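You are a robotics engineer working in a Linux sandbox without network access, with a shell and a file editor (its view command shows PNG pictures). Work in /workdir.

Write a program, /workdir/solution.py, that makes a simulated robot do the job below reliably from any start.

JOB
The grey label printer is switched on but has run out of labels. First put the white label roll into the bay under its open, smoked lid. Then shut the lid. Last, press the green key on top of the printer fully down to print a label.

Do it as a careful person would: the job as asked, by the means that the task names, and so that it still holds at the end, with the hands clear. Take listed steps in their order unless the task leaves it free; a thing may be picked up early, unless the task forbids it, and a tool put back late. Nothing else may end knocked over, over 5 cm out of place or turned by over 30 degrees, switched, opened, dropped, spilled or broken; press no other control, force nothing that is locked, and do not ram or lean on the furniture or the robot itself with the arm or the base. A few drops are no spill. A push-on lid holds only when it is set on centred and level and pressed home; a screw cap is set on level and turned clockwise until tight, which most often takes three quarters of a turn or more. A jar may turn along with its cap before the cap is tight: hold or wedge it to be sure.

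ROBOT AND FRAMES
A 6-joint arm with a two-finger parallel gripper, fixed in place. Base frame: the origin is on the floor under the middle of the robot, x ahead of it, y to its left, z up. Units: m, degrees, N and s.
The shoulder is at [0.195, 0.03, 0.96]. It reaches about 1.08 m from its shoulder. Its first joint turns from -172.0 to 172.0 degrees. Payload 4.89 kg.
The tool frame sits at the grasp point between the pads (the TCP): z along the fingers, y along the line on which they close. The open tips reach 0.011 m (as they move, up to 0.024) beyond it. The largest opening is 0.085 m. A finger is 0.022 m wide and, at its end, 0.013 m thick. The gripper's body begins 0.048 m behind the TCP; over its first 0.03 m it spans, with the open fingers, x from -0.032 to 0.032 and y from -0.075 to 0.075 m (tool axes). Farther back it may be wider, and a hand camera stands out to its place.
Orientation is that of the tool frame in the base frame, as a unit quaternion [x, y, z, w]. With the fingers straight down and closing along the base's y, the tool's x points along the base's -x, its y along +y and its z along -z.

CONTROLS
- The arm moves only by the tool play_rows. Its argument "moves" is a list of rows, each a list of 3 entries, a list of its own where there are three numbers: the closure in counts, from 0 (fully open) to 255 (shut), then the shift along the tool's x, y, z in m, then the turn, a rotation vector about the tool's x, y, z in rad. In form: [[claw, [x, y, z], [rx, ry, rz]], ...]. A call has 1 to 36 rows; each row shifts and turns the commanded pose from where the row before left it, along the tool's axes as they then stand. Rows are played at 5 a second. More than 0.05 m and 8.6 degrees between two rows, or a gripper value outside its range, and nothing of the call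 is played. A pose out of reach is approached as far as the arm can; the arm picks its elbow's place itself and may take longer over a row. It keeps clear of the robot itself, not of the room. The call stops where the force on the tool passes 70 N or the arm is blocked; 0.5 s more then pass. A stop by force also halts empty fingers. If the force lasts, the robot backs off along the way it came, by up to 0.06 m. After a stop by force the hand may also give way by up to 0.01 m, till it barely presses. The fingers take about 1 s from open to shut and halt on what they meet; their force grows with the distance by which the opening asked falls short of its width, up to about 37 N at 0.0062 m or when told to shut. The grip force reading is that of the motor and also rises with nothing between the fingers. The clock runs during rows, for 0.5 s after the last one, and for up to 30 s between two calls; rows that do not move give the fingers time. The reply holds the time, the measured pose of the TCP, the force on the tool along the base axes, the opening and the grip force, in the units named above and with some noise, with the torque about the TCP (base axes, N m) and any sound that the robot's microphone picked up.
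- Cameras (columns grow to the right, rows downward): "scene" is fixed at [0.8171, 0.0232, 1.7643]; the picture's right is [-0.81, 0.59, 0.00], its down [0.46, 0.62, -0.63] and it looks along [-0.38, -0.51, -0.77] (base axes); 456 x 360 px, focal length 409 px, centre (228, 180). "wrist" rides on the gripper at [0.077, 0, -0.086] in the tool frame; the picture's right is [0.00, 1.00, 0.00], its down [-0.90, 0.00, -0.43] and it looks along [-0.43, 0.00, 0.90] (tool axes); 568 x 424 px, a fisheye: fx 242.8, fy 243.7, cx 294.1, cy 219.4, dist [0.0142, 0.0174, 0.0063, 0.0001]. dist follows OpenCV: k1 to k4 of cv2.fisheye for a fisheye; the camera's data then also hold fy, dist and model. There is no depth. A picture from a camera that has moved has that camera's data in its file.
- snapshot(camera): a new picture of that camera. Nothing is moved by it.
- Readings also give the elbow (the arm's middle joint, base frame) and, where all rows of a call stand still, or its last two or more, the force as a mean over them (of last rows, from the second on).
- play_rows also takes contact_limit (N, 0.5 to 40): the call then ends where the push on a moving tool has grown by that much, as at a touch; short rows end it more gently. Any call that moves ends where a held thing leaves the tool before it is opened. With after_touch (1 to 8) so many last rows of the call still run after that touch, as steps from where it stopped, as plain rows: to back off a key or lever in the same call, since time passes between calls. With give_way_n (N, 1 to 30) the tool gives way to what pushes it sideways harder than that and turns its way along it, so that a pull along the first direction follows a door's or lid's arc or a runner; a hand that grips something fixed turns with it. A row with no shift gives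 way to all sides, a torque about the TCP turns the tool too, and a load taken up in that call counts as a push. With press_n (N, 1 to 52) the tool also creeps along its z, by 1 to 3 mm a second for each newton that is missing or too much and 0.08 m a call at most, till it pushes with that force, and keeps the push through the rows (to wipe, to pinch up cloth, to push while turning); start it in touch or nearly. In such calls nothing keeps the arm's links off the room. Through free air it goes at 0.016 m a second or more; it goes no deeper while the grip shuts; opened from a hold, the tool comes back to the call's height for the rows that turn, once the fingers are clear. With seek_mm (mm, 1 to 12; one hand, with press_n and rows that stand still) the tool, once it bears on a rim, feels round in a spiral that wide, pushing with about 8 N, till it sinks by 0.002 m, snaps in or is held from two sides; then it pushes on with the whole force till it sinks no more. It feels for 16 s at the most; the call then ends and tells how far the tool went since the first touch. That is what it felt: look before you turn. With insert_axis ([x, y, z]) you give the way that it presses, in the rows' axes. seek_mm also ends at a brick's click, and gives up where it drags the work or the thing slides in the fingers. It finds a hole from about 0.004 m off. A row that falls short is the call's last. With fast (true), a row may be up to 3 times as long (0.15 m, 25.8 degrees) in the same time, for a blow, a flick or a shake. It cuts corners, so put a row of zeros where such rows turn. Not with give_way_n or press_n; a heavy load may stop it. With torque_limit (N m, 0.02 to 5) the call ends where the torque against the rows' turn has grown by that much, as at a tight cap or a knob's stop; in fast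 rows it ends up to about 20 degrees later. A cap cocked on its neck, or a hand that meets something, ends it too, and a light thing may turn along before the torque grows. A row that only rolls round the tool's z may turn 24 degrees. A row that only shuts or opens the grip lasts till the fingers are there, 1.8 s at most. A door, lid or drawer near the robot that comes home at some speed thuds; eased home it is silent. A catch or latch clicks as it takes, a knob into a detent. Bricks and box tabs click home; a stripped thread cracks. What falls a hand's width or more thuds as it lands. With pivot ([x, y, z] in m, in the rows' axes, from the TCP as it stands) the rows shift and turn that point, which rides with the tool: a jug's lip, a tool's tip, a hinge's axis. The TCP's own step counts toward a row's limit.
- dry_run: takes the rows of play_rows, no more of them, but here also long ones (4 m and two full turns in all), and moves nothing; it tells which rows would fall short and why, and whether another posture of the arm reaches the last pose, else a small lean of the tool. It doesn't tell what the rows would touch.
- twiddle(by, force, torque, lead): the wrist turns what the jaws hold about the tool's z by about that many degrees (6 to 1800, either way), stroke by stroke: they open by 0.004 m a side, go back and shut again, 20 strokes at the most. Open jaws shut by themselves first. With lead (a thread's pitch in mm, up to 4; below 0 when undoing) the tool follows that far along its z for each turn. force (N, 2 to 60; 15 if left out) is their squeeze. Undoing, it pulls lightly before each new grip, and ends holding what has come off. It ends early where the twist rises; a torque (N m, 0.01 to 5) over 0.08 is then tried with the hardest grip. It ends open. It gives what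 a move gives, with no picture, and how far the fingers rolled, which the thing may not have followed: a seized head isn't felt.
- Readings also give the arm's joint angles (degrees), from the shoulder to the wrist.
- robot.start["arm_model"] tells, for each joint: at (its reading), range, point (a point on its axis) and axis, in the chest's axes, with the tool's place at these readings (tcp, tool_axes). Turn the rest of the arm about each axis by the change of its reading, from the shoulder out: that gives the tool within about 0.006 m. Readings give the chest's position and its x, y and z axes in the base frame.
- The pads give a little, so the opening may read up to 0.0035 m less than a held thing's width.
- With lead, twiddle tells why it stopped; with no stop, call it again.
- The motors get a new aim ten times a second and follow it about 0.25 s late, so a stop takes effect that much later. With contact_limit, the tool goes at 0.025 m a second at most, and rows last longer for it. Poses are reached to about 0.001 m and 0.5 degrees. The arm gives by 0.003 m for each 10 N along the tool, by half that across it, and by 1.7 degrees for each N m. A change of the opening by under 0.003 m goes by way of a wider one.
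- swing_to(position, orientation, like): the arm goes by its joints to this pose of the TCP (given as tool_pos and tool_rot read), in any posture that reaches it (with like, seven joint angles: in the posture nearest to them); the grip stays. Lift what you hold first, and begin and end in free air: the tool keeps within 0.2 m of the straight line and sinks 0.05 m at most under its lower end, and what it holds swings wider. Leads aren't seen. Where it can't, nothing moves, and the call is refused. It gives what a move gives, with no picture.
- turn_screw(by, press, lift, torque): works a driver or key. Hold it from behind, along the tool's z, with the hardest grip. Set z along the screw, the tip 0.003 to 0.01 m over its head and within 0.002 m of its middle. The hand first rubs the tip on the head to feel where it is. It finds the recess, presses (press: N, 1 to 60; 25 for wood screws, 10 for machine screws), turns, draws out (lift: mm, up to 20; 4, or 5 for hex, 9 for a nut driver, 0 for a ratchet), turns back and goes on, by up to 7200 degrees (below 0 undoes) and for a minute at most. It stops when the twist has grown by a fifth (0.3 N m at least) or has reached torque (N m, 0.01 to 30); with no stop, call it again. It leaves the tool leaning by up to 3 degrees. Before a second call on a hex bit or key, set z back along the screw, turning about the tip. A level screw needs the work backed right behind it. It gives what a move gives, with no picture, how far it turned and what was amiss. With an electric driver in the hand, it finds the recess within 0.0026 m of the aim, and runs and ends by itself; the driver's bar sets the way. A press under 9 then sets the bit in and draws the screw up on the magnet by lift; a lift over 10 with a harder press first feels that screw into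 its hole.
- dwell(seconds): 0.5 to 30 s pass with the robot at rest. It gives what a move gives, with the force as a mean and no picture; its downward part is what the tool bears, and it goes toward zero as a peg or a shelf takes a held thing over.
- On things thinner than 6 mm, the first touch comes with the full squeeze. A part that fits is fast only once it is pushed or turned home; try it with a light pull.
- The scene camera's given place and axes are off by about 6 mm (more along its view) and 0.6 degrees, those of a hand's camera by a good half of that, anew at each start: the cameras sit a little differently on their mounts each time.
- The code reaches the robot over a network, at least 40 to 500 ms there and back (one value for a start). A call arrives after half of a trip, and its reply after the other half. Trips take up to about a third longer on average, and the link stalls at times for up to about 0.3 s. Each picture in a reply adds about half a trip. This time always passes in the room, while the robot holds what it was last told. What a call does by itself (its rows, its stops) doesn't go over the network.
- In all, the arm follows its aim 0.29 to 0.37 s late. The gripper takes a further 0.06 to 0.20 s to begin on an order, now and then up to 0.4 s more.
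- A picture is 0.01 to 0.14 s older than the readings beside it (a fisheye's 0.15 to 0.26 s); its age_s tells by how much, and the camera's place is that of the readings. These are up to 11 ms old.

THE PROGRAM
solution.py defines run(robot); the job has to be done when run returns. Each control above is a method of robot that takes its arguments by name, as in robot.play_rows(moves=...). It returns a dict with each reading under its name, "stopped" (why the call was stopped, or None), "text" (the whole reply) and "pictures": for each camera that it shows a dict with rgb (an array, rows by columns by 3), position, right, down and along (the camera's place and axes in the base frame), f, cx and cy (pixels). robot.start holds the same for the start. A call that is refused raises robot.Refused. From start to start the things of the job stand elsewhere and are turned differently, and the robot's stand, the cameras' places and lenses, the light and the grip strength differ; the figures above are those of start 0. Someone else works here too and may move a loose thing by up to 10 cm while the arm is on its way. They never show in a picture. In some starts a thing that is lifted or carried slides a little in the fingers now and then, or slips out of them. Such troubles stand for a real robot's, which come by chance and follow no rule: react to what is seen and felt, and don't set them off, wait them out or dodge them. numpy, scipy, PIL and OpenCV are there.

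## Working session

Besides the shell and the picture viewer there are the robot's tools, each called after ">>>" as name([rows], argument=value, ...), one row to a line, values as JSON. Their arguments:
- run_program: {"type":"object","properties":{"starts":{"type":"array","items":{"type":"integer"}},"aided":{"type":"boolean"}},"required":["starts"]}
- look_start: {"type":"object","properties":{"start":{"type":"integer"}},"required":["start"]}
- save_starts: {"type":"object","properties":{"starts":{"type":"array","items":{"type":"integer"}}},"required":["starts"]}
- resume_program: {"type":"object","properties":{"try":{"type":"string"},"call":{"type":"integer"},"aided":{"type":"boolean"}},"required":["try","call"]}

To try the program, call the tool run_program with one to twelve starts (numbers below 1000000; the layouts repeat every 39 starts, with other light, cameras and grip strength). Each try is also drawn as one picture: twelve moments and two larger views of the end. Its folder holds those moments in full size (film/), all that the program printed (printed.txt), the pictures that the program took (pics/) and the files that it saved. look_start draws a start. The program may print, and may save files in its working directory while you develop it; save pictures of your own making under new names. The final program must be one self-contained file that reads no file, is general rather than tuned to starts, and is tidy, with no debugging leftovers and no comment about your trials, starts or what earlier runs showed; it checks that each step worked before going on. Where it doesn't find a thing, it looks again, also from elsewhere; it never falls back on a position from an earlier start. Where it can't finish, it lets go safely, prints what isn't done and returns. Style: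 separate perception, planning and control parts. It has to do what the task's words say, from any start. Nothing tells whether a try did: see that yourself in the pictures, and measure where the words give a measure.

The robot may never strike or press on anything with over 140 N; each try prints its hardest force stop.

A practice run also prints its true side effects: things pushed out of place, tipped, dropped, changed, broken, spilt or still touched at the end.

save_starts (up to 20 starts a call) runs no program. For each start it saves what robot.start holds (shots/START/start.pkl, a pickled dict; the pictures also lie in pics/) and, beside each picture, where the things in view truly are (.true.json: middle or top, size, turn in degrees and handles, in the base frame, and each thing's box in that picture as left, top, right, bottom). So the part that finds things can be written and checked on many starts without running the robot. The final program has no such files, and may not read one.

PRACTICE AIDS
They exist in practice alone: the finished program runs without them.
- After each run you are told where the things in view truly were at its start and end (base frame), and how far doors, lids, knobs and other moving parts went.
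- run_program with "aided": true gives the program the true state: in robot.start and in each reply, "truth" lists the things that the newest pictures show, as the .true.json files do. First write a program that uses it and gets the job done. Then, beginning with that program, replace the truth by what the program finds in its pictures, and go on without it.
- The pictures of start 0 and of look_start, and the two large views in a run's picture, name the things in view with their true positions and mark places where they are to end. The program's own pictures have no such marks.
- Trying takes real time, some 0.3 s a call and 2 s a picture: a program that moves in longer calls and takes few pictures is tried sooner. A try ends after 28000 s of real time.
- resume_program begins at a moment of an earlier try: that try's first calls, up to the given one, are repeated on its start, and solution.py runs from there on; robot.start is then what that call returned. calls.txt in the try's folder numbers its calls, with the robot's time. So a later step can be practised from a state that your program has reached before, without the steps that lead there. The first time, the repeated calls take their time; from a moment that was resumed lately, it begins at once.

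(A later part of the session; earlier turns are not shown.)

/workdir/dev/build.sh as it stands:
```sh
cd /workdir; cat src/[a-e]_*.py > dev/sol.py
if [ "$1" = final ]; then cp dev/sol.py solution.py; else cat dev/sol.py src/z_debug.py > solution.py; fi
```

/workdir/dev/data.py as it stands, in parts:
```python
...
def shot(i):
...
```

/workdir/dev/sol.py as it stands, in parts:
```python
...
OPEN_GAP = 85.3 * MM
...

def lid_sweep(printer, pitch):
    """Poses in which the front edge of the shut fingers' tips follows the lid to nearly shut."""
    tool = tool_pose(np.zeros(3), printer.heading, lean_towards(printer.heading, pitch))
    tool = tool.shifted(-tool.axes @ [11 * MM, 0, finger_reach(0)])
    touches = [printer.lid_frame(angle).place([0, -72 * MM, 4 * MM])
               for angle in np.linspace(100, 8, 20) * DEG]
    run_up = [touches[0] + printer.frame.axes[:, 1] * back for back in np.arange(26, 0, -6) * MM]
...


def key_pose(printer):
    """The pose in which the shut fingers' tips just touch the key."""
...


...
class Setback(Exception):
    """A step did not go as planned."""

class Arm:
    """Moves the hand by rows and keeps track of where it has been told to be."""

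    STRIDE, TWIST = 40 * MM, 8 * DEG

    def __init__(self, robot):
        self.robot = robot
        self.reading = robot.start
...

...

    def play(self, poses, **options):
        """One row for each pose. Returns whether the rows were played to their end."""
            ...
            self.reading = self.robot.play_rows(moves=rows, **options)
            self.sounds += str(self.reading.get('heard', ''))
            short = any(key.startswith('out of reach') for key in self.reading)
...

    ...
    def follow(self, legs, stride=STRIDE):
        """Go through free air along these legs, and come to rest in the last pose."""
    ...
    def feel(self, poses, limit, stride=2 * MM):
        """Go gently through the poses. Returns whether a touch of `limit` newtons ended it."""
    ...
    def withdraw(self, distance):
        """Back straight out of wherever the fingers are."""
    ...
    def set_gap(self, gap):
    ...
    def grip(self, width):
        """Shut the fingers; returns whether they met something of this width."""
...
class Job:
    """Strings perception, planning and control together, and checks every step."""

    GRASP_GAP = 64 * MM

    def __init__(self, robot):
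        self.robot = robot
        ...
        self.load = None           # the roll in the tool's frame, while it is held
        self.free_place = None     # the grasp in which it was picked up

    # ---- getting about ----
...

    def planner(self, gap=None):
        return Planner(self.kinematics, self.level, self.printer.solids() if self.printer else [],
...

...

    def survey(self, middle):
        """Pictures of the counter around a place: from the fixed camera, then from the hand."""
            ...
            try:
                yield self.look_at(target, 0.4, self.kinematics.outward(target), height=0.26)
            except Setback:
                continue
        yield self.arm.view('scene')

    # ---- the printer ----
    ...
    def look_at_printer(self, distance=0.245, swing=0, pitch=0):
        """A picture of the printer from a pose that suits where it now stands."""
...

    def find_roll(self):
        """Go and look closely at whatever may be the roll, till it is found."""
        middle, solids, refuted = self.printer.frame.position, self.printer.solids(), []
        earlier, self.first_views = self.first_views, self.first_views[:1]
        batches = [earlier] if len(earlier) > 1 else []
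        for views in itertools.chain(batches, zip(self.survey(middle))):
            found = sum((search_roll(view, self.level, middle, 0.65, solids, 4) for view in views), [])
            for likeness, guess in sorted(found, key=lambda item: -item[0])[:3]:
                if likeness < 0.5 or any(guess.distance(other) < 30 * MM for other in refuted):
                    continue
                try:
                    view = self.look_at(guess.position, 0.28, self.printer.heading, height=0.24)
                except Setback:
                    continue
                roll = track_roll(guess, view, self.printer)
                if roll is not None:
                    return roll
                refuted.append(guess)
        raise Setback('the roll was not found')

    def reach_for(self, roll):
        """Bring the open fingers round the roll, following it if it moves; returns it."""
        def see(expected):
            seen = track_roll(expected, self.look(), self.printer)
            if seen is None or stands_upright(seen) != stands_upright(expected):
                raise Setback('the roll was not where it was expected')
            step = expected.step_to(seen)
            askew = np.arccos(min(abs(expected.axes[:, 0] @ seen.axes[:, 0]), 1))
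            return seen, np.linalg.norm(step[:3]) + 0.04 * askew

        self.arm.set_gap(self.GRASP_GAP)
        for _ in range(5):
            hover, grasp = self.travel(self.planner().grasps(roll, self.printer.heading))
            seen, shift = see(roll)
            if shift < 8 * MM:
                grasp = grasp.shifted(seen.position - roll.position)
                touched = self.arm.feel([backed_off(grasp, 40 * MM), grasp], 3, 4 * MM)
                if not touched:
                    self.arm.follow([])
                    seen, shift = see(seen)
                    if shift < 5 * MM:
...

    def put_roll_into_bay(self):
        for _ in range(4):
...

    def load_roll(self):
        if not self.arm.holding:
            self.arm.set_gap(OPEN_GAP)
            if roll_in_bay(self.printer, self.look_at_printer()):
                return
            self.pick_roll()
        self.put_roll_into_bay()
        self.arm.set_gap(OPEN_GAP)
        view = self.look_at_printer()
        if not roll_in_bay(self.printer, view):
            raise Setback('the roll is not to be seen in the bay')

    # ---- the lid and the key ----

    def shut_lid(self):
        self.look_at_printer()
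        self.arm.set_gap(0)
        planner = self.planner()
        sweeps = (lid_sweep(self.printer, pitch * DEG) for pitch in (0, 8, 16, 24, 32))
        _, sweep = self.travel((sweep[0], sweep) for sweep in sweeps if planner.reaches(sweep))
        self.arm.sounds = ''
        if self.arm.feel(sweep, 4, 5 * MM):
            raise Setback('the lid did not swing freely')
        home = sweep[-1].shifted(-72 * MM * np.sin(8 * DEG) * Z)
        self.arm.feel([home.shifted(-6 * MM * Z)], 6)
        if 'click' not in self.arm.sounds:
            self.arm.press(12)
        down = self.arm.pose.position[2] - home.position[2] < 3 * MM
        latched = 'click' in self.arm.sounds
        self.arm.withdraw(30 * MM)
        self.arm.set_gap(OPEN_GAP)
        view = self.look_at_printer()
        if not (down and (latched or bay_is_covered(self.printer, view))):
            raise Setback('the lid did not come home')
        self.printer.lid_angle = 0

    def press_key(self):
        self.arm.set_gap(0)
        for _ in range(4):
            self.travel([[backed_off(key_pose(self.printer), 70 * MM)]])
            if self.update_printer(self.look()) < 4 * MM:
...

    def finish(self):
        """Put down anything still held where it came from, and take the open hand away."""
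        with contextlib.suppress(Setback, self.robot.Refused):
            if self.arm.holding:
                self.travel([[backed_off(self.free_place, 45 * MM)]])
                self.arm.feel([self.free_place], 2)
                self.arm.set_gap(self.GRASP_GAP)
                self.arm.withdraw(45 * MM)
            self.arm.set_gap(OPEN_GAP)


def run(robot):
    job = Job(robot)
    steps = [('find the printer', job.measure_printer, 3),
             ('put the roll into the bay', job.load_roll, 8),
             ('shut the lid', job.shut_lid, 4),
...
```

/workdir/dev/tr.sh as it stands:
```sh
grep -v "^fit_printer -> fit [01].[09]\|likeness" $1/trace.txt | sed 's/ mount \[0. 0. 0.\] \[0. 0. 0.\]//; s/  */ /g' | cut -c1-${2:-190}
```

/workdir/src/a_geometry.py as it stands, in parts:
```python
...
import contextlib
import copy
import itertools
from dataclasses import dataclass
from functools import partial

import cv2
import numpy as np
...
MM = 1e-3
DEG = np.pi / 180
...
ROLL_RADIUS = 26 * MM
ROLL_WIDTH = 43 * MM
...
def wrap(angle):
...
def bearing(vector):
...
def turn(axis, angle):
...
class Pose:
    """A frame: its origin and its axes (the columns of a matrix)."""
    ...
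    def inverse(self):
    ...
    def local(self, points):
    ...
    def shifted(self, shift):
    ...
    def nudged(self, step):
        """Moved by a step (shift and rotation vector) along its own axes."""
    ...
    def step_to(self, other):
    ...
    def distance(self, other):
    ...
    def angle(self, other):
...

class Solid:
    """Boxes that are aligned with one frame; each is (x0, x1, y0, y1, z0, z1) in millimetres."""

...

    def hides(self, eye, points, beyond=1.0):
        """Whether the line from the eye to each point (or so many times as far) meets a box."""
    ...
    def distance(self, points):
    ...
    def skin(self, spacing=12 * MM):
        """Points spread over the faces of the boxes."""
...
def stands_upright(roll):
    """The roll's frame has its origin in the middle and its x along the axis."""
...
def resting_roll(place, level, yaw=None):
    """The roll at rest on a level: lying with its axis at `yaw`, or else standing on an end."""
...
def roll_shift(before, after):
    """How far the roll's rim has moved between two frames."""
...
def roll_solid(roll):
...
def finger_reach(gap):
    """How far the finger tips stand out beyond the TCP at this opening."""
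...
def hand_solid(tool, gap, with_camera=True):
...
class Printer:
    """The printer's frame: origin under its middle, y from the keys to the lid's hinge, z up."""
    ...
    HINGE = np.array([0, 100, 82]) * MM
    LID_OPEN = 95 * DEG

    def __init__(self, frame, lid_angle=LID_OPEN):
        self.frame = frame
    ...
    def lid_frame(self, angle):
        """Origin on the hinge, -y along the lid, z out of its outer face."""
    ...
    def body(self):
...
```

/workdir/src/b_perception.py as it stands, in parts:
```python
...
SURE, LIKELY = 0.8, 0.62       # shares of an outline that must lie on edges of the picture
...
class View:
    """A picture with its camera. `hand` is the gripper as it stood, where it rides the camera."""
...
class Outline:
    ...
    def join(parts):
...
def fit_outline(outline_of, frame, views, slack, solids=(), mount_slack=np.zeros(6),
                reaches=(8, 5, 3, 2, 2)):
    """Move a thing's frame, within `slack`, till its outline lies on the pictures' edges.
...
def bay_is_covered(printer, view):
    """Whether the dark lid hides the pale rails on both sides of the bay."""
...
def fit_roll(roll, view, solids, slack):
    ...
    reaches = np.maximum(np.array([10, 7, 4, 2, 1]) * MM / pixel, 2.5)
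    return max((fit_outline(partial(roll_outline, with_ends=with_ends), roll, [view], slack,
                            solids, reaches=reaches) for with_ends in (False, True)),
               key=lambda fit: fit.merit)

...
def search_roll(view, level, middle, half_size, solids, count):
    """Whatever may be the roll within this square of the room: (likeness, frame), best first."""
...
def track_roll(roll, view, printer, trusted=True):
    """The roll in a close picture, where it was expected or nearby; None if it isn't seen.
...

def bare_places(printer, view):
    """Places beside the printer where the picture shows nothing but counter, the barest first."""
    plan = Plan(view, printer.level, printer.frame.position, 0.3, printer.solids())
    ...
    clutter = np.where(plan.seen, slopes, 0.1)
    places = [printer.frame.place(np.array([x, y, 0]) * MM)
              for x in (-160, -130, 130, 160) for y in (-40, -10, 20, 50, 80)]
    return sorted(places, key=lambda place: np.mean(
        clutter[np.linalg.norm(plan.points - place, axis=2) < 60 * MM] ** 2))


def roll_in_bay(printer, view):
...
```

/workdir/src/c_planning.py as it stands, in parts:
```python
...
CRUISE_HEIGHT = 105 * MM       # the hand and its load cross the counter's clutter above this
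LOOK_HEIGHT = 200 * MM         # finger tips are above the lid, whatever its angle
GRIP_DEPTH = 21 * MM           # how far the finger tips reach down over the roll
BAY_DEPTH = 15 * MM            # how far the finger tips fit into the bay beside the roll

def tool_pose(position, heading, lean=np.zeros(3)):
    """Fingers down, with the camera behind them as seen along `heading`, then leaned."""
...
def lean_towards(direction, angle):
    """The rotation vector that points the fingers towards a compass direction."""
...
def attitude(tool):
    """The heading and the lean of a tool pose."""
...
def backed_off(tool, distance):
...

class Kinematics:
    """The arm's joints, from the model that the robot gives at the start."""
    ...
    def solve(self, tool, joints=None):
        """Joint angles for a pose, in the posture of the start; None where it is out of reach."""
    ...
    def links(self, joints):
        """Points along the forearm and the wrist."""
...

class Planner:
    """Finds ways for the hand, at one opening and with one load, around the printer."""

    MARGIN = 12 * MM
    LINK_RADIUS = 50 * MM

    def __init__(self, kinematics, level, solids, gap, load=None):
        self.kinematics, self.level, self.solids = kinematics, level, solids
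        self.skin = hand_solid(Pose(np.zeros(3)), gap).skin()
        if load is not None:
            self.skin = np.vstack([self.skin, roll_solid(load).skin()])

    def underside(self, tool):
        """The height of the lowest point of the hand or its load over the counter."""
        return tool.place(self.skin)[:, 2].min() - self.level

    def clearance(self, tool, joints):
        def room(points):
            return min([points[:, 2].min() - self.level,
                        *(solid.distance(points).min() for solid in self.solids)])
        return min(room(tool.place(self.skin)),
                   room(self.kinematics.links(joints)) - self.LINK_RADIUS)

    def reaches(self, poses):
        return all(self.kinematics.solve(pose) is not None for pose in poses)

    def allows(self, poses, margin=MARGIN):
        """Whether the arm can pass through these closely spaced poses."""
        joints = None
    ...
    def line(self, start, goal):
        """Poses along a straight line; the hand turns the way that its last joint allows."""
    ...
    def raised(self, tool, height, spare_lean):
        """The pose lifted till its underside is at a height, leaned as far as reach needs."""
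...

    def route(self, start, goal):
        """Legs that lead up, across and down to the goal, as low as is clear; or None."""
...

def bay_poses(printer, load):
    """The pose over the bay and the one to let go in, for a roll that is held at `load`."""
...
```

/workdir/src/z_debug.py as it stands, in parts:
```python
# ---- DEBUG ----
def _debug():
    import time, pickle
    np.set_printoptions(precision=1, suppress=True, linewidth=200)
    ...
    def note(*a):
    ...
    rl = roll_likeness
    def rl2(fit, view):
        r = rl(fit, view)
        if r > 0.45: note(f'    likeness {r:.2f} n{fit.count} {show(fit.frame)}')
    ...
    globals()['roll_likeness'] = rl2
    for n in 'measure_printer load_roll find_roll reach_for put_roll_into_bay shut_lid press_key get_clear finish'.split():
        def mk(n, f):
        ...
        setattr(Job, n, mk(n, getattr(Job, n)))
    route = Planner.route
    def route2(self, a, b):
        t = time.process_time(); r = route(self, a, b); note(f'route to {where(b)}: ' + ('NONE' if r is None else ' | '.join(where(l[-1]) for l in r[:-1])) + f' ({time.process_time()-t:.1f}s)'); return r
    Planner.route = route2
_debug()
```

View /workdir/dev/t.png

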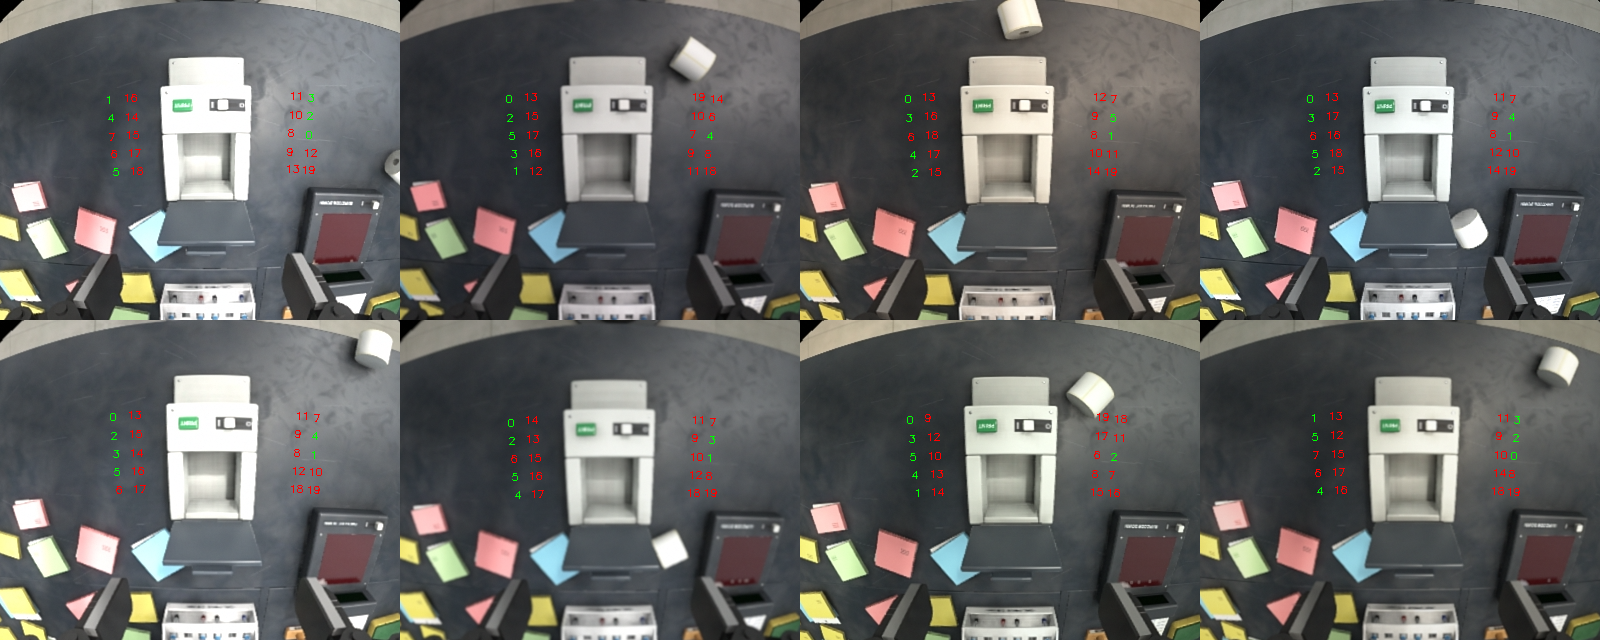

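```bash
cd /workdir; python3 - <<'E'
p='src/b_perception.py'; s=open(p).read()
s=s.replace('''    places = [printer.frame.place(np.array([x, y, 0]) * MM)
              for x in (-160, -130, 130, 160) for y in (-40, -10, 20, 50, 80)]
    return sorted(places, key=lambda place: np.mean(
        clutter[np.linalg.norm(plan.points - place, axis=2) < 60 * MM] ** 2))
''','''    places = [printer.frame.place(np.array([x, y, 0]) * MM)
              for x in (-155, 155) for y in (-40, -10, 20, 50, 80)]
    return sorted(places, key=lambda place: np.mean(
        clutter[np.linalg.norm(plan.points - place, axis=2) < 60 * MM] ** 2))[:6]
''').replace('"""Places beside the printer where the picture shows nothing but counter, the barest first."""','"""The places beside the printer where the picture shows the least on the counter."""')
open(p,'w').write(s)

p='src/c_planning.py'; s=open(p).read()
s=s.replace('''LOOK_HEIGHT = 200 * MM         # finger tips are above the lid, whatever its angle
''','''LOOK_HEIGHT = 200 * MM         # finger tips are above the lid, whatever its angle
SAFE_HEIGHT = 245 * MM         # the hand is above the tall things at the back as well
''')
s=s.replace('''class Kinematics:''','''def held_by_ends(load):
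    """Whether a roll, given in the tool's frame, has its flat ends against the pads."""
    return abs(load.axes[1, 0]) > np.cos(45 * DEG)


def holds(roll):
    """Ways to hold the roll: (drawback, tool pose, opening on the way in, width that is held).

    Only a lying roll that is held by its ends can go into the bay; any other hold serves to
    lay it down where it can be taken that way."""
    axis = bearing(roll.axes[:, 0])
    by_ends = 0, ROLL_WIDTH, GRIP_DEPTH - ROLL_RADIUS
    by_sides = 9, 2 * ROLL_RADIUS, 9 * MM
    if stands_upright(roll):
        kinds = [(*by_sides, facing) for facing in np.arange(0, 360, 20) * DEG]
        pitches, slides = (-60, -52, -45, 35, 45), (0,)
    else:
        kinds = [(*kind, axis + angle * DEG) for kind, angle
                 in [(by_ends, 90), (by_ends, -90), (by_sides, 0), (by_sides, 180)]]
        pitches, slides = range(-60, 61, 6), (0, 9, -9)
    for (drawback, width, overlap, facing), pitch, slide, spare in itertools.product(
            kinds, pitches, slides, (20, 10)):
        tool = tool_pose(roll.position, facing, lean_towards(facing, pitch * DEG))
        tool = tool.nudged([slide * MM, 0, overlap - finger_reach(width), 0, 0, 0])
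        yield drawback + abs(slide) / 4 + (20 - spare) / 5, tool, width + spare * MM, width


class Grasp(NamedTuple):
    hover: Pose        # over the clutter
    near: Pose         # from here the way leads along the fingers
    pose: Pose
    gap: float
    width: float


class Kinematics:''')
old=s[s.index("class Planner:"):s.index("    def reaches(self")]
new='''class Planner:
    """Finds ways for the hand, at one opening and with one load, around the printer."""

    MARGIN, TIGHT_MARGIN = 12 * MM, 2.5 * MM
    LINK_RADIUS = 50 * MM

    def __init__(self, kinematics, level, solids, gap, load=None):
        self.kinematics, self.level, self.solids = kinematics, level, solids
        self.hand = self.skin = hand_solid(Pose(np.zeros(3)), gap).skin()
        if load is not None:
            self.skin = np.vstack([self.hand, roll_solid(load).skin()])

    def variant(self, gap, load=None):
        return Planner(self.kinematics, self.level, self.solids, gap, load)

    def underside(self, tool):
        """The height of the lowest point of the hand or its load over the counter."""
        return tool.place(self.skin)[:, 2].min() - self.level

    def room(self, points):
        return min([points[:, 2].min() - self.level,
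                    *(solid.distance(points).min() for solid in self.solids)])

    def clearance(self, tool, joints):
        return min(self.room(tool.place(self.skin)),
                   self.room(self.kinematics.links(joints)) - self.LINK_RADIUS)

'''
s=s.replace(old,new)
old=s[s.index("    def route(self"):s.index("def bay_poses")]
new='''    def routes(self, start, goal):
        """Clear ways to the goal, as lists of legs: up, across and down, the lowest first;
        then the same with a step to the side at one end."""
        def ends_at(pose):
            aside = turn(Z, self.kinematics.outward(pose.position)) @ Y * 0.15
            return [[pose], [pose.shifted(aside), pose], [pose.shifted(-aside), pose]]

        ends = [(pose, self.kinematics.solve(pose)) for pose in (start, goal)]
        if ends[1][1] is None:
            return
        margin = min([self.MARGIN, *(0.8 * self.clearance(*end) - 0.5 * MM
                                     for end in ends if end[1] is not None)])
        lowest = np.clip(max(map(self.underside, (start, goal))), CRUISE_HEIGHT, SAFE_HEIGHT)
        starts, goals = ends_at(start), ends_at(goal)
        for first, last in [(0, 0), (0, 1), (0, 2), (1, 0), (2, 0)]:
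            for rise, spare_lean in itertools.product((0, 30, 60, 95, 130), (0, 10)):
                tops = [self.raised(end[0], lowest + rise * MM, spare_lean * DEG)
                        for end in (starts[first], goals[last])]
                if None not in tops:
                    stops = [*starts[first][::-1], *tops, *goals[last]]
                    legs = [self.line(a, b) for a, b in zip(stops, stops[1:])
                            if a.distance(b) > 0.2 * MM or a.angle(b) > 0.2 * DEG]
                    if self.allows(sum(legs, []), margin):
                        yield legs
                        break

    def viewpoints(self, camera, target, distance, heading, pitch=0, height=LOOK_HEIGHT, wanted=()):
        """Poses from which the hand's camera has the target above its fingers, the best first.

        The printer must leave most of the `wanted` points in sight."""
        sight = camera.axes @ turn(X, 18 * DEG) @ Z
        outward = self.kinematics.outward(target)
        swings = (0, 25, -25, 60, -60) + (100, -100, 140, -140, 180) * bool(len(wanted))
        for share, lean, swing in itertools.product((0.15, 0.4), (0, 12, 24, 36, 48), swings):
            facing = heading + swing * DEG
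            pose = tool_pose(target, facing, lean_towards(facing, pitch)
                             + lean_towards(outward, lean * DEG))
            pose = pose.shifted(-pose.axes @ (camera.position + distance * sight))
            rise = max(height - self.underside(pose), 0)
            pose = pose.shifted(pose.axes @ sight * rise / (pose.axes @ sight)[2])
            eye = pose.place(camera.position)
            hidden = sum(solid.hides(eye, wanted).mean() for solid in self.solids if len(wanted))
            if hidden < share and self.allows([pose]):
                yield pose

    def awkwardness(self, tool, heading):
        """Grows with lean (more so towards the robot, or with the camera low) and with turn."""
        facing, lean = attitude(tool)
        outward = turn(Z, self.kinematics.outward(tool.position)) @ X
        lean = np.linalg.norm(lean) - 0.4 * tool.axes[:, 2] @ outward - min(tool.axes[2, 0], 0)
        return lean / (10 * DEG) + abs(wrap(facing - heading)) / np.pi

    def approach(self, goal, margin):
        """Poses (hover, near, goal) that lead down to a goal on the counter; or None."""
        near = backed_off(goal, 35 * MM)
        if not self.allows([goal, *self.line(goal, near)], margin):
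            return None
        hover = self.raised(near, CRUISE_HEIGHT, 0)
        clear = hover is not None and self.allows(self.line(near, hover), margin)
        return (hover, near, goal) if clear else None

    def grasps(self, roll, heading, places):
        """Grasps of the roll that lead on to the bay or to one of these places, the best first."""
        variant, options = functools.lru_cache(None)(self.variant), []
        for drawback, tool, gap, width in holds(roll):
            room = variant(gap).room(tool.place(variant(gap).hand))
            if room > self.TIGHT_MARGIN:
                drawback += self.awkwardness(tool, heading) + 0.7 * max(9 - room / MM, 0)
                options.append((drawback, tool, gap, width, min(0.8 * room, 6 * MM)))
        for _, tool, gap, width, margin in sorted(options, key=lambda option: option[0]):
            way = variant(gap).approach(tool, margin)
            load = tool.inverse() @ roll
            if way and (held_by_ends(load) or any(self.lay_downs(load, heading, places))):
                yield Grasp(*way, gap, width)

    def lay_downs(self, load, heading, places):
        """Ways (hover, near, goal) to lay a held roll on one of these places, the best first."""
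        axis = load.axes[:, 0]
        pitch = 0 if held_by_ends(load) else wrap(2 * np.arctan2(-axis[2], axis[0])) / 2
        tools = [tool_pose(place + ROLL_RADIUS * Z, facing, lean_towards(facing, pitch))
                 for place in places for facing in heading + np.arange(0, 360, 30) * DEG]
        tools = [tool.shifted(-tool.axes @ load.position) for tool in tools]
        opened = self.variant(2 * ROLL_RADIUS + 14 * MM)
        for tool in sorted(tools, key=lambda tool: self.awkwardness(tool, heading)):
            way = opened.approach(tool, 5 * MM)
            if way:
                yield self.raised(way[0], CRUISE_HEIGHT, 0) or way[0], *way[1:]


'''
s=s.replace(old,new)
open(p,'w').write(s)

p='src/a_geometry.py'; s=open(p).read()
s=s.replace('''import copy
import itertools
from dataclasses import dataclass
from functools import partial
''','''import copy
import functools
import itertools
from dataclasses import dataclass
from typing import NamedTuple
''')
open(p,'w').write(s)
p='src/b_perception.py'; s=open(p).read()
s=s.replace('''    return max((fit_outline(partial(roll_outline, with_ends=with_ends), roll, [view], slack,
                            solids, reaches=reaches) for with_ends in (False, True)),
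               key=lambda fit: fit.merit)''','''    outlines = [functools.partial(roll_outline, with_ends=with_ends) for with_ends in (False, True)]
    return max((fit_outline(outline_of, roll, [view], slack, solids, reaches=reaches)
                for outline_of in outlines), key=lambda fit: fit.merit)''')
open(p,'w').write(s)
E
sh dev/build.sh; cat > dev/t12.py <<'E'
from t1 import *
def where(P,p):
    h,l=attitude(p); return '%s h%.0f l%.0f'%(np.round(P.frame.local(p.position)*1e3).astype(int),wrap(h-P.heading)/DEG,np.linalg.norm(l)/DEG)
def setup(i):
    st,T,C=shot(i); P=Printer(Pose(C,turn(Z,-135*DEG))); K=Kinematics(st); cur=Pose(st['tool_pos'],Rotation.from_quat(st['tool_rot']).as_matrix())
    cam=cur.inverse()@View(st['pictures']['wrist']).camera
    return st,T,P,K,cam
def trial(P,K,cam,roll,verbose=False):
    pl=Planner(K,.92,P.solids(),.064); cur=next(pl.viewpoints(cam,P.frame.place([0,0,.055]),.245,P.heading))
    places=[P.frame.place([x,y,0]) for x in (-.155,.155) for y in (-.04,.02,.05)]
    out=[]
    v=next(pl.viewpoints(cam,roll.position,.28,P.heading,height=SAFE_HEIGHT,wanted=roll_solid(roll).skin()),None)
    if v is None: out.append('NOVIEW')
    else: cur=v; out.append('view '+where(P,v))
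    for k,g in enumerate(itertools.islice(pl.grasps(roll,attitude(cur)[0],places),8)):
        legs=next(pl.routes(cur,g.hover),None)
        if legs is None: continue
        load=g.pose.inverse()@roll; p2=pl.variant(g.width,load)
        out.append(f'#{k} grasp {where(P,g.pose)} gap{g.gap*1e3:.0f} w{g.width*1e3:.0f} legs{len(legs)} xz{g.pose.axes[2,0]:.1f}')
        opts=[bay_poses(P,load)] if held_by_ends(load) else p2.lay_downs(load,attitude(g.pose)[0],places)
        for o in itertools.islice(opts,8):
            legs=next(p2.routes(g.hover,o[0]),None)
            if legs is not None: out.append('to '+where(P,o[-1])+f' legs{len(legs)}'); return ('E' if held_by_ends(load) else 's'),out
        return 'N',out
    return '.',out
if __name__=='__main__':
  for i in [int(a) for a in sys.argv[1:]] or range(39):
    t=time.time(); st,T,P,K,cam=setup(i); r=T['label roll']; roll=resting_roll(r['centre'],.92,r['yaw']*DEG)
    c,out=trial(P,K,cam,roll)
    print(i,c,np.round(P.frame.local(roll.position)[:2]*1e3).astype(int),'r%.2f'%np.linalg.norm((P.frame.position-K.base)[:2]),'%.1fs'%(time.time()-t),out[1][2:] if len(out)>1 else out)
E
cd dev; python3 t12.py
```

```text
0 E [-355   51] r0.70 2.2s  grasp [-355   51   53] h152 l0 gap63 w43 legs2 xz0.0
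1 E [-306   13] r0.70 1.7s  grasp [-306   13   53] h42 l0 gap63 w43 legs2 xz0.0
2 E [-165 -125] r0.60 1.4s  grasp [-165 -125   53] h71 l0 gap63 w43 legs2 xz0.0
3 E [-120  -99] r0.65 1.5s  grasp [-120  -99   53] h-30 l0 gap63 w43 legs2 xz0.0
4 E [-341  -22] r0.60 1.7s  grasp [-341  -22   53] h-40 l0 gap63 w43 legs2 xz0.0
5 E [-281 -145] r0.66 1.6s  grasp [-281 -145   53] h5 l0 gap63 w43 legs2 xz0.0
6 E [-204   30] r0.69 1.7s  grasp [-204   30   53] h-41 l0 gap63 w43 legs2 xz0.0
7 E [ -17 -150] r0.60 1.8s  grasp [ -17 -150   53] h-75 l0 gap63 w43 legs2 xz0.0
8 E [-395   61] r0.66 1.7s  grasp [-395   61   53] h-94 l0 gap63 w43 legs2 xz0.0
9 E [-295  -26] r0.64 1.7s  grasp [-295  -26   53] h82 l0 gap63 w43 legs2 xz0.0
10 E [-311  -31] r0.66 1.6s  grasp [-311  -31   53] h-44 l0 gap63 w43 legs2 xz0.0
11 E [-183  -92] r0.64 1.5s  grasp [-183  -92   53] h79 l0 gap63 w43 legs2 xz0.0
12 E [-347 -134] r0.59 1.5s  grasp [-347 -134   53] h28 l0 gap63 w43 legs2 xz0.0
13 E [-250 -150] r0.60 1.7s  grasp [-250 -150   53] h-33 l0 gap63 w43 legs2 xz0.0
14 E [-173   34] r0.60 1.5s  grasp [-173   34   53] h35 l0 gap63 w43 legs2 xz0.0
15 E [-334 -166] r0.60 1.5s  grasp [-334 -166   53] h-56 l0 gap63 w43 legs2 xz0.0
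16 E [-355    5] r0.60 1.4s  grasp [-355    5   53] h86 l0 gap63 w43 legs2 xz0.0
17 E [-171   23] r0.71 1.5s  grasp [-171   23   53] h-81 l0 gap63 w43 legs2 xz0.0
18 E [-347  -89] r0.59 1.5s  grasp [-347  -89   53] h49 l0 gap63 w43 legs2 xz0.0
19 E [-101  168] r0.66 2.8s  grasp [-108  164   52] h122 l18 gap63 w43 legs2 xz0.3
20 E [-249 -171] r0.64 1.7s  grasp [-249 -171   53] h79 l0 gap63 w43 legs2 xz0.0
21 E [-246 -159] r0.59 1.7s  grasp [-246 -159   53] h-60 l0 gap63 w43 legs2 xz0.0
22 E [-376 -106] r0.59 1.8s  grasp [-376 -106   53] h-28 l0 gap63 w43 legs2 xz0.0
23 E [-229   40] r0.66 1.7s  grasp [-229   40   53] h68 l0 gap63 w43 legs2 xz0.0
24 E [-277  -99] r0.69 1.6s  grasp [-277  -99   53] h36 l0 gap63 w43 legs2 xz0.0
25 E [-125  164] r0.61 2.4s  grasp [-125  164   53] h139 l0 gap63 w43 legs2 xz0.0
26 E [-384  -55] r0.60 1.7s  grasp [-384  -55   53] h-26 l0 gap63 w43 legs2 xz0.0
27 E [-140    0] r0.60 1.4s  grasp [-140    0   53] h70 l0 gap63 w43 legs2 xz0.0
28 E [-145  -12] r0.60 1.4s  grasp [-145  -12   53] h-32 l0 gap63 w43 legs2 xz0.0
29 E [-101  164] r0.70 3.8s  grasp [-101  164   53] h-152 l0 gap63 w43 legs2 xz0.0
30 E [-178  -19] r0.70 1.6s  grasp [-178  -19   53] h8 l0 gap63 w43 legs2 xz0.0
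31 E [-361 -121] r0.70 1.7s  grasp [-361 -121   53] h79 l0 gap63 w43 legs2 xz0.0
32 E [-380 -152] r0.65 1.4s  grasp [-380 -152   53] h-37 l0 gap63 w43 legs2 xz0.0
33 E [-432    5] r0.61 1.7s  grasp [-432    5   53] h-71 l0 gap63 w43 legs2 xz0.0
34 E [-111  -75] r0.61 1.5s  grasp [-116  -72   52] h50 l12 gap63 w43 legs2 xz0.2
35 E [-218 -137] r0.66 1.4s  grasp [-218 -137   53] h67 l0 gap63 w43 legs2 xz0.0
36 E [-171   -9] r0.66 1.6s  grasp [-171   -9   53] h-42 l0 gap63 w43 legs2 xz0.0
37 E [-430  -82] r0.66 1.6s  grasp [-430  -82   53] h6 l0 gap63 w43 legs2 xz0.0
38 E [-125  158] r0.70 3.2s  grasp [-125  158   53] h-63 l0 gap63 w43 legs2 xz0.0
```

```bash
cd /workdir/dev; cat > t13.py <<'E'
from t12 import *
i=int(sys.argv[1]); st,T,P,K,cam=setup(i); t=time.time()
yaws=[0,45,90,135,None]
print('layout',i,'cols x=-130,-90,-45,0; each: yaw 0,45,90,135,upright')
for y in (200,165,135,80,20,-80,-135):
    row=''
    for x in (-130,-90,-45,0):
        for yaw in yaws:
            roll=resting_roll(P.frame.place([x*MM,y*MM,0]),.92,None if yaw is None else (yaw-135)*DEG)
            if P.body().distance(roll_solid(roll).skin()).min()<1e-3: row+=' '; continue
            c,out=trial(P,K,cam,roll); row+=c if out[0]!='NOVIEW' else c+'!'
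        row+='|'
    print('%5d'%y,row,flush=True)
print(time.time()-t)
E
(OMP_NUM_THREADS=1 OPENBLAS_NUM_THREADS=1 timeout 560 python3 t13.py 19 > /tmp/g19.txt 2>&1 &) ; OMP_NUM_THREADS=1 OPENBLAS_NUM_THREADS=1 timeout 560 python3 t13.py 29 > /tmp/g29.txt 2>&1; sleep 5; cat /tmp/g19.txt /tmp/g29.txt
```

```text
layout 19 cols x=-130,-90,-45,0; each: yaw 0,45,90,135,upright
  200 EEEEs|EEEEs|EEEEs|EEEE.|
  165 EEEEs|EEEEs|EEEss|EE.N.|
  135 EEEEs|EEEEs|.E.N.|.....|
   80 EEEEs|sEEEs|     |     |
   20 EEEEs|sEEEs|     |     |
  -80 EEEEs|EsEEs|     |     |
 -135 EEEEs|EEEEs|EEEEs|EEEEs|
463.98992347717285
layout 29 cols x=-130,-90,-45,0; each: yaw 0,45,90,135,upright
  200 EEsEs|EEsEs|E.s.s|.....|
  165 EEEEs|EEEEs|s.E.s|.....|
```

```bash
cd /workdir/dev; cat > t13.py <<'E'
from t12 import *
i=int(sys.argv[1]); st,T,P,K,cam=setup(i); t=time.time(); P.lid_angle=float(sys.argv[2])*DEG
yaws=[0,30,60,90,120,150,None]
for y in (200,165,133):
    row=''
    for x in (-45,0):
        for yaw in yaws:
            roll=resting_roll(P.frame.place([x*MM,y*MM,0]),.92,None if yaw is None else (yaw-135)*DEG)
            if P.body().distance(roll_solid(roll).skin()).min()<1e-4: row+=' '; continue
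            c,out=trial(P,K,cam,roll); row+=c if out[0]!='NOVIEW' else c+'!'
            if c=='N': print(x,y,yaw,out)
        row+='|'
    print('%5d'%y,row,flush=True)
print(time.time()-t)
E
export OMP_NUM_THREADS=1 OPENBLAS_NUM_THREADS=1; (timeout 560 python3 t13.py 19 50 > /tmp/g19.txt 2>&1 &) ; timeout 560 python3 t13.py 29 50 > /tmp/g29.txt 2>&1; sleep 5; cat /tmp/g19.txt /tmp/g29.txt; sh tr.sh ../runs/012_start7 170 | sed -n '/shut_lid/,/press_key/p'
```

```text
  200 EEEEEEs|EEEEEEs|
  165 EEEEsEs|EEsssE.|
  133 E Ess .|E .ss .|
84.52119278907776
  200 EEEsEEs|EEEsEE.|
  165 EEEEsEs|EEsssE.|
  133 E Ess .|E .s. .|
138.1731173992157
== shut_lid
route to [ 0.5 45.4 212.7] h0 l0: (0.0s)
 play n2 t96 at [ 0.5 44.6 212.9] h0 l0 err [-0.4 0.4 0.2] F[0. 0.4 0.1] gap85.4 
 play n1 t98 at [ 0.6 44.6 212.9] h0 l0 err [-0.4 0.4 0.2] F[ 0.8 -0.3 1.1] gap0.0 
route to [ -0. 153.4 176.2] h0 l0: [ 0.6 45.2 242.7] h0 l0 | [ -0. 153.4 242.7] h0 l0 (0.3s)
 play n17 t102 at [ -0.3 153.4 177.1] h0 l0 err [0.2 0.2 0.9] F[-0.3 0.7 -0.1] gap0.0 
 play n30 {'contact_limit': 4} t109 at [ 0.9 39.7 120.4] h0 l0 err [-1.1 -0.2 0.4] F[ 0.2 -0.6 -0.5] gap0.0 
 play n9 {'contact_limit': 6} t112 at [ 0.3 40.9 109.8] h0 l0 err [ 0.2 -0.7 5.9] F[0.1 0.7 0.4] gap0.0 stopped in row 9: the force on the tool changed by as much a click
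 play n5 t113 at [ 0.2 39.6 140.1] h0 l0 err [-0.9 1. 0.3] F[-0.1 -0.1 -0.1] gap0.0 
 play n1 t116 at [ 0.2 40.5 140.2] h0 l0 err [ 0.6 -0.6 0.1] F[-0.3 0.1 0.5] gap85.3 
route to [ 0.5 45.4 212.7] h0 l0: [ 0.2 39.6 212.9] h0 l0 (0.1s)
 play n10 t118 at [ 1.1 46.5 211.7] h0 l0 err [ 0.4 -1.2 -1. ] F[-0.5 0.4 0.3] gap85.3 
 play n4 t120 at [ 0.2 44.7 213.7] h-0 l0 err [-0.3 0.7 1. ] F[ 0.6 1.3 -0.4] gap85.3 
== press_key
```

```bash
cd /workdir; python3 - <<'E'
p='src/c_planning.py'; s=open(p).read()
old=s[s.index("def lid_sweep"):s.index("def key_pose")]
new='''def lid_sweep(printer, first, last, pitch):
    """Poses in which an edge of the shut fingers' tips takes the lid from one angle to another."""
    side = np.sign(first - last)       # the lid's outer face is pushed to shut it
    tool = tool_pose(np.zeros(3), printer.heading, lean_towards(printer.heading, pitch))
    tool = tool.shifted(-tool.axes @ [side * 11 * MM, 0, finger_reach(0)])
    spot = np.array([0, -72, 4] if side > 0 else [0, -82, -4]) * MM
    touches = [printer.lid_frame(angle).place(spot) for angle in np.linspace(first, last, 20)]
    run_up = [touches[0] + side * back * printer.frame.axes[:, 1]
              for back in np.arange(26, 0, -6) * MM]
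    return [tool.shifted(point) for point in run_up + touches]


'''
s=s.replace(old,new)
open(p,'w').write(s)

p='src/a_geometry.py'; s=open(p).read()
s=s.replace('''    LID_OPEN = 95 * DEG
''','''    LID_OPEN = 95 * DEG
    LID_TIPPED = 50 * DEG                      # leaves room for the hand behind the printer
''')
open(p,'w').write(s)

p='src/d_control.py'; s=open(p).read()
old=s[s.index("    def play(self"):s.index("            self.sounds +=")]
new='''    def rows(self, poses):
        steps = [before.step_to(pose) for before, pose in zip([self.aim, *poses], poses)]
        return [[self.claw, step[:3].tolist(), step[3:].tolist()] for step in steps]

    def can_follow(self, legs):
        """Ask the robot whether it would get along these legs, clear of its own body."""
        poses = sum(legs, [])
        poses = poses[::-1][::len(poses) // self.MOST_ROWS + 1][::-1]
        return not poses or 'fall short' not in self.robot.dry_run(moves=self.rows(poses))['text']

    def play(self, poses, **options):
        """One row for each pose. Returns whether the rows were played to their end."""
        for first in range(0, len(poses), self.MOST_ROWS):
            batch = poses[first:first + self.MOST_ROWS]
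            self.reading = self.robot.play_rows(moves=self.rows(batch), **options)
'''
s=s.replace(old,new).replace('''    STRIDE, TWIST = 40 * MM, 8 * DEG
''','''    STRIDE, TWIST = 40 * MM, 8 * DEG
    MOST_ROWS = 36
''')
open(p,'w').write(s)

p='src/e_job.py'; s=open(p).read()
s=s.replace('''    GRASP_GAP = 64 * MM

''','')
s=s.replace('''        self.free_place = None     # the grasp in which it was picked up
''','''        self.places = []           # where it may be laid down
        self.spoilt = []           # grasps that have come to nothing
''')
old=s[s.index("    def planner(self"):s.index("    def survey(")]
new='''    def planner(self, printer=None):
        printer = printer or self.printer
        return Planner(self.kinematics, self.level, printer.solids() if printer else [],
                       self.arm.gap, self.load if self.arm.holding else None)

    def travel(self, options):
        """Go to the first of these (pose, ...) options that there is a way to, and return it."""
        planner = self.planner()
        for option in itertools.islice(options, 8):
            for legs in planner.routes(self.arm.aim, option[0]):
                if self.arm.can_follow(legs):
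                    self.arm.follow(legs, 25 * MM if self.arm.holding else Arm.STRIDE)
                    return option
        raise NoWay('there is no clear way for the hand')

    def look(self):
        return self.arm.view('wrist', self.mount)

    def look_at(self, *target, **options):
        self.travel(zip(self.planner().viewpoints(self.camera, *target, **options)))
        return self.look()

'''
s=s.replace(old,new)
s=s.replace('''            try:
                yield self.look_at(target, 0.4, self.kinematics.outward(target), height=0.26)
            except Setback:
                continue
''','''            with contextlib.suppress(NoWay):
                yield self.look_at(target, 0.4, self.kinematics.outward(target), height=SAFE_HEIGHT)
''')
old=s[s.index("    def find_roll("):s.index("    def put_roll_into_bay")]
new='''    def find_roll(self):
        """Go and look closely at whatever may be the roll, till it is found."""
        middle, solids, refuted = self.printer.frame.position, self.printer.solids(), []
        earlier, self.first_views = self.first_views, self.first_views[:1]
        for views in itertools.chain([earlier] * (len(earlier) > 1), zip(self.survey(middle))):
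            found = [item for view in views
                     for item in search_roll(view, self.level, middle, 0.65, solids, 4)]
            for likeness, guess in sorted(found, key=lambda item: -item[0])[:3]:
                doubtful = likeness < SURE and any(guess.distance(other) < 0.03 for other in refuted)
                if likeness < 0.55 or doubtful:
                    continue
                with contextlib.suppress(NoWay):
                    view = self.look_at(guess.position, 0.28, self.printer.heading,
                                        height=SAFE_HEIGHT, wanted=roll_solid(guess).skin())
                    roll = track_roll(guess, view, self.printer, trusted=likeness > SURE)
                    if roll is not None:
                        return roll
                refuted.append(guess)
        raise Setback('the roll was not found')

    def grasps(self, roll, printer):
        grasps = self.planner(printer).grasps(roll, attitude(self.arm.aim)[0], self.places)
        return (grasp for grasp in grasps if not any(map(grasp.pose.resembles, self.spoilt)))

    def hover_over(self, roll):
        """Go to where a grasp begins; the lid is tipped forward if that alone makes room."""
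        try:
            return self.travel(self.grasps(roll, self.printer))
        except NoWay:
            tipped = Printer(self.printer.frame, Printer.LID_TIPPED)
            if self.printer.lid_angle < Printer.LID_OPEN or not any(self.grasps(roll, tipped)):
                raise
        self.swing_lid(Printer.LID_OPEN + 5 * DEG, Printer.LID_TIPPED)
        self.arm.withdraw(50 * MM)
        self.arm.set_gap(OPEN_GAP)
        return self.travel(self.grasps(roll, self.printer))

    def reach_for(self, roll):
        """Bring the open fingers round the roll, following it if it moves."""
        seen_from = None
        for _ in range(8):
            grasp = self.hover_over(roll)
            self.arm.set_gap(grasp.gap)
            if seen_from and grasp.hover.resembles(seen_from):
                if self.arm.feel([grasp.near, grasp.pose], 3, 4 * MM):
                    self.spoilt.append(grasp.pose)
                else:
                    self.arm.follow([])
                    seen = glimpse_roll(roll, self.look(), self.printer)
                    if seen is None or roll_shift(roll, seen) < 8 * MM:
                        return grasp, roll
                self.arm.follow([[grasp.near, grasp.hover]], 15 * MM)
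            seen_from, roll = self.arm.pose, track_roll(roll, self.look(), self.printer)
            if roll is None:
                self.spoilt.append(grasp.pose)
                raise Setback('the roll was not where it was expected')
        raise Setback('the fingers did not get round the roll')

    def pick_up(self, roll):
        grasp, roll = self.reach_for(roll)
        self.load = self.arm.pose.inverse() @ roll
        self.load.position[1] = 0
        if not self.arm.grip(grasp.width):
            self.arm.set_gap(grasp.gap)
        self.arm.follow([[grasp.near, grasp.hover]], 15 * MM)
        if not self.arm.holding:
            raise Setback('the fingers did not shut on the roll')

    def lay_down(self):
        """Lay the roll on the bare counter and leave it there; returns its frame."""
        heading = attitude(self.arm.aim)[0]
        hover, near, goal = self.travel(self.planner().lay_downs(self.load, heading, self.places))
        self.arm.follow([[near]], 15 * MM)
        self.arm.feel([goal, goal.shifted(-8 * MM * Z)], 2)
        roll = self.arm.pose @ self.load
        self.arm.set_gap(self.arm.gap + 14 * MM)
        self.arm.follow([[near, hover]], 15 * MM)
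        return resting_roll(roll.position, self.level, bearing(roll.axes[:, 0]))

'''
s=s.replace(old,new)
old=s[s.index("    def load_roll("):s.index("        home = sweep")]
new='''    def load_roll(self):
        def ready():
            return held_by_ends(self.load) and self.printer.lid_angle == Printer.LID_OPEN

        if not self.arm.holding:
            view = self.look_into_bay()
            if roll_in_bay(self.printer, view):
                return
            self.places = bare_places(self.printer, view)
            self.pick_up(self.find_roll())
        if not ready():
            roll = self.lay_down()
            self.look_into_bay()
            self.pick_up(roll)
        if not ready():
            raise Setback('the roll could not be taken by its ends')
        self.put_roll_into_bay()
        if not roll_in_bay(self.printer, self.look_into_bay()):
            raise Setback('the roll is not to be seen in the bay')

    # ---- the lid and the key ----

    def swing_lid(self, first, last):
        """Push the lid from one angle to another; returns the pose in which that ends."""
        self.arm.set_gap(0)
        planner = self.planner()
        sweeps = (lid_sweep(self.printer, first, last, pitch * DEG) for pitch in range(0, 33, 8))
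        _, sweep = self.travel((sweep[0], sweep) for sweep in sweeps if planner.reaches(sweep))
        if self.arm.feel(sweep, 4, 5 * MM):
            raise Setback('the lid did not swing freely')
        self.printer.lid_angle = last
        return sweep[-1]

    def look_into_bay(self):
        """A picture of the printer with its lid up."""
        if self.printer.lid_angle < Printer.LID_OPEN:
            self.swing_lid(Printer.LID_TIPPED - 10 * DEG, Printer.LID_OPEN)
            self.arm.withdraw(40 * MM)
        self.arm.set_gap(OPEN_GAP)
        return self.look_at_printer()

    def shut_lid(self):
        self.look_at_printer()
        self.arm.sounds = ''
        ajar = 8 * DEG
'''
s=s.replace(old,new)
s=s.replace('''        home = sweep[-1].shifted(-72 * MM * np.sin(8 * DEG) * Z)
''','''        home = self.swing_lid(Printer.LID_OPEN + 5 * DEG, ajar).shifted(-72 * MM * np.sin(ajar) * Z)
''')
s=s.replace('''        if not (down and (latched or bay_is_covered(self.printer, view))):
            raise Setback('the lid did not come home')
        self.printer.lid_angle = 0
''','''        shut = down and (latched or bay_is_covered(self.printer, view))
        self.printer.lid_angle = 0 if shut else Printer.LID_OPEN
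        if not shut:
            raise Setback('the lid did not come home')
''')
old=s[s.index("    def finish("):s.index("def run(")]
new='''    def finish(self):
        """Lay down anything that is still held, and take the open hand away."""
        with contextlib.suppress(Setback, self.robot.Refused):
            if self.arm.holding:
                self.lay_down()
            if self.printer:
                self.travel(zip(self.planner().viewpoints(
                    self.camera, self.printer.frame.position, 0.3, self.printer.heading)))
            self.arm.set_gap(OPEN_GAP)


'''
s=s.replace(old,new)
s=s.replace("job.load_roll, 8)","job.load_roll, 10)")
open(p,'w').write(s)

p='src/d_control.py'; s=open(p).read()
s=s.replace('''class Arm:''','''class NoWay(Setback):
    """The hand cannot get where it is wanted."""


class Arm:''')
open(p,'w').write(s)

p='src/a_geometry.py'; s=open(p).read()
s=s.replace('''class Solid:''','''    def resembles(self, other):
        return self.distance(other) < 14 * MM and self.angle(other) < 14 * DEG


class Solid:''').replace('''[3:])


    def resembles''','''[3:])

    def resembles''')
open(p,'w').write(s)

p='src/b_perception.py'; s=open(p).read()
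s=s.replace('''def bare_places(''','''def glimpse_roll(roll, view, printer):
    """As track_roll, but only what is beyond doubt."""
    return track_roll(roll, view, printer, trusted=False)


def bare_places(''') if False else s
open(p,'w').write(s)
p='src/e_job.py'; s=open(p).read()
s=s.replace("seen = glimpse_roll(roll, self.look(), self.printer)","seen = track_roll(roll, self.look(), self.printer, trusted=False)")
open(p,'w').write(s)

p='src/z_debug.py'; s=open(p).read()
s=s.replace('''def rl2(fit, view):
        r = rl(fit, view)''','''def rl2(fit, view, so):
        r = rl(fit, view, so)''')
s=s.replace("reach_for put_roll","reach_for lay_down swing_lid put_roll")
old=s[s.index("    route = Planner.route"):s.index("_debug()\n",s.index("Planner.route = route2"))]
new='''    cf = Arm.can_follow
    def cf2(self, legs):
        r = cf(self, legs); note(('route ' if r else 'REFUSED ') + ' | '.join(where(l[-1]) for l in legs)); return r
    Arm.can_follow = cf2
    ho = Job.hover_over
    def ho2(self, roll):
        t = time.process_time(); g = ho(self, roll); note(f'grasp {where(g.pose)} xz{g.pose.axes[2,0]:.1f} gap{g.gap*1e3:.0f} w{g.width*1e3:.0f} roll {self.printer.frame.local(roll.position)*1e3} ({time.process_time()-t:.1f}s)'); return g
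    Job.hover_over = ho2
'''
s=s.replace(old,new)
open(p,'w').write(s)
E
sh dev/build.sh; python3 -c "import ast;ast.parse(open('solution.py').read())"; python3 -m pyflakes dev/sol.py 2>&1 | head; awk 'length>100{print FILENAME": "FNR}' src/[a-e]*.py
```

```text
python3.13: No module named pyflakes
src/e_job.py: 114
```

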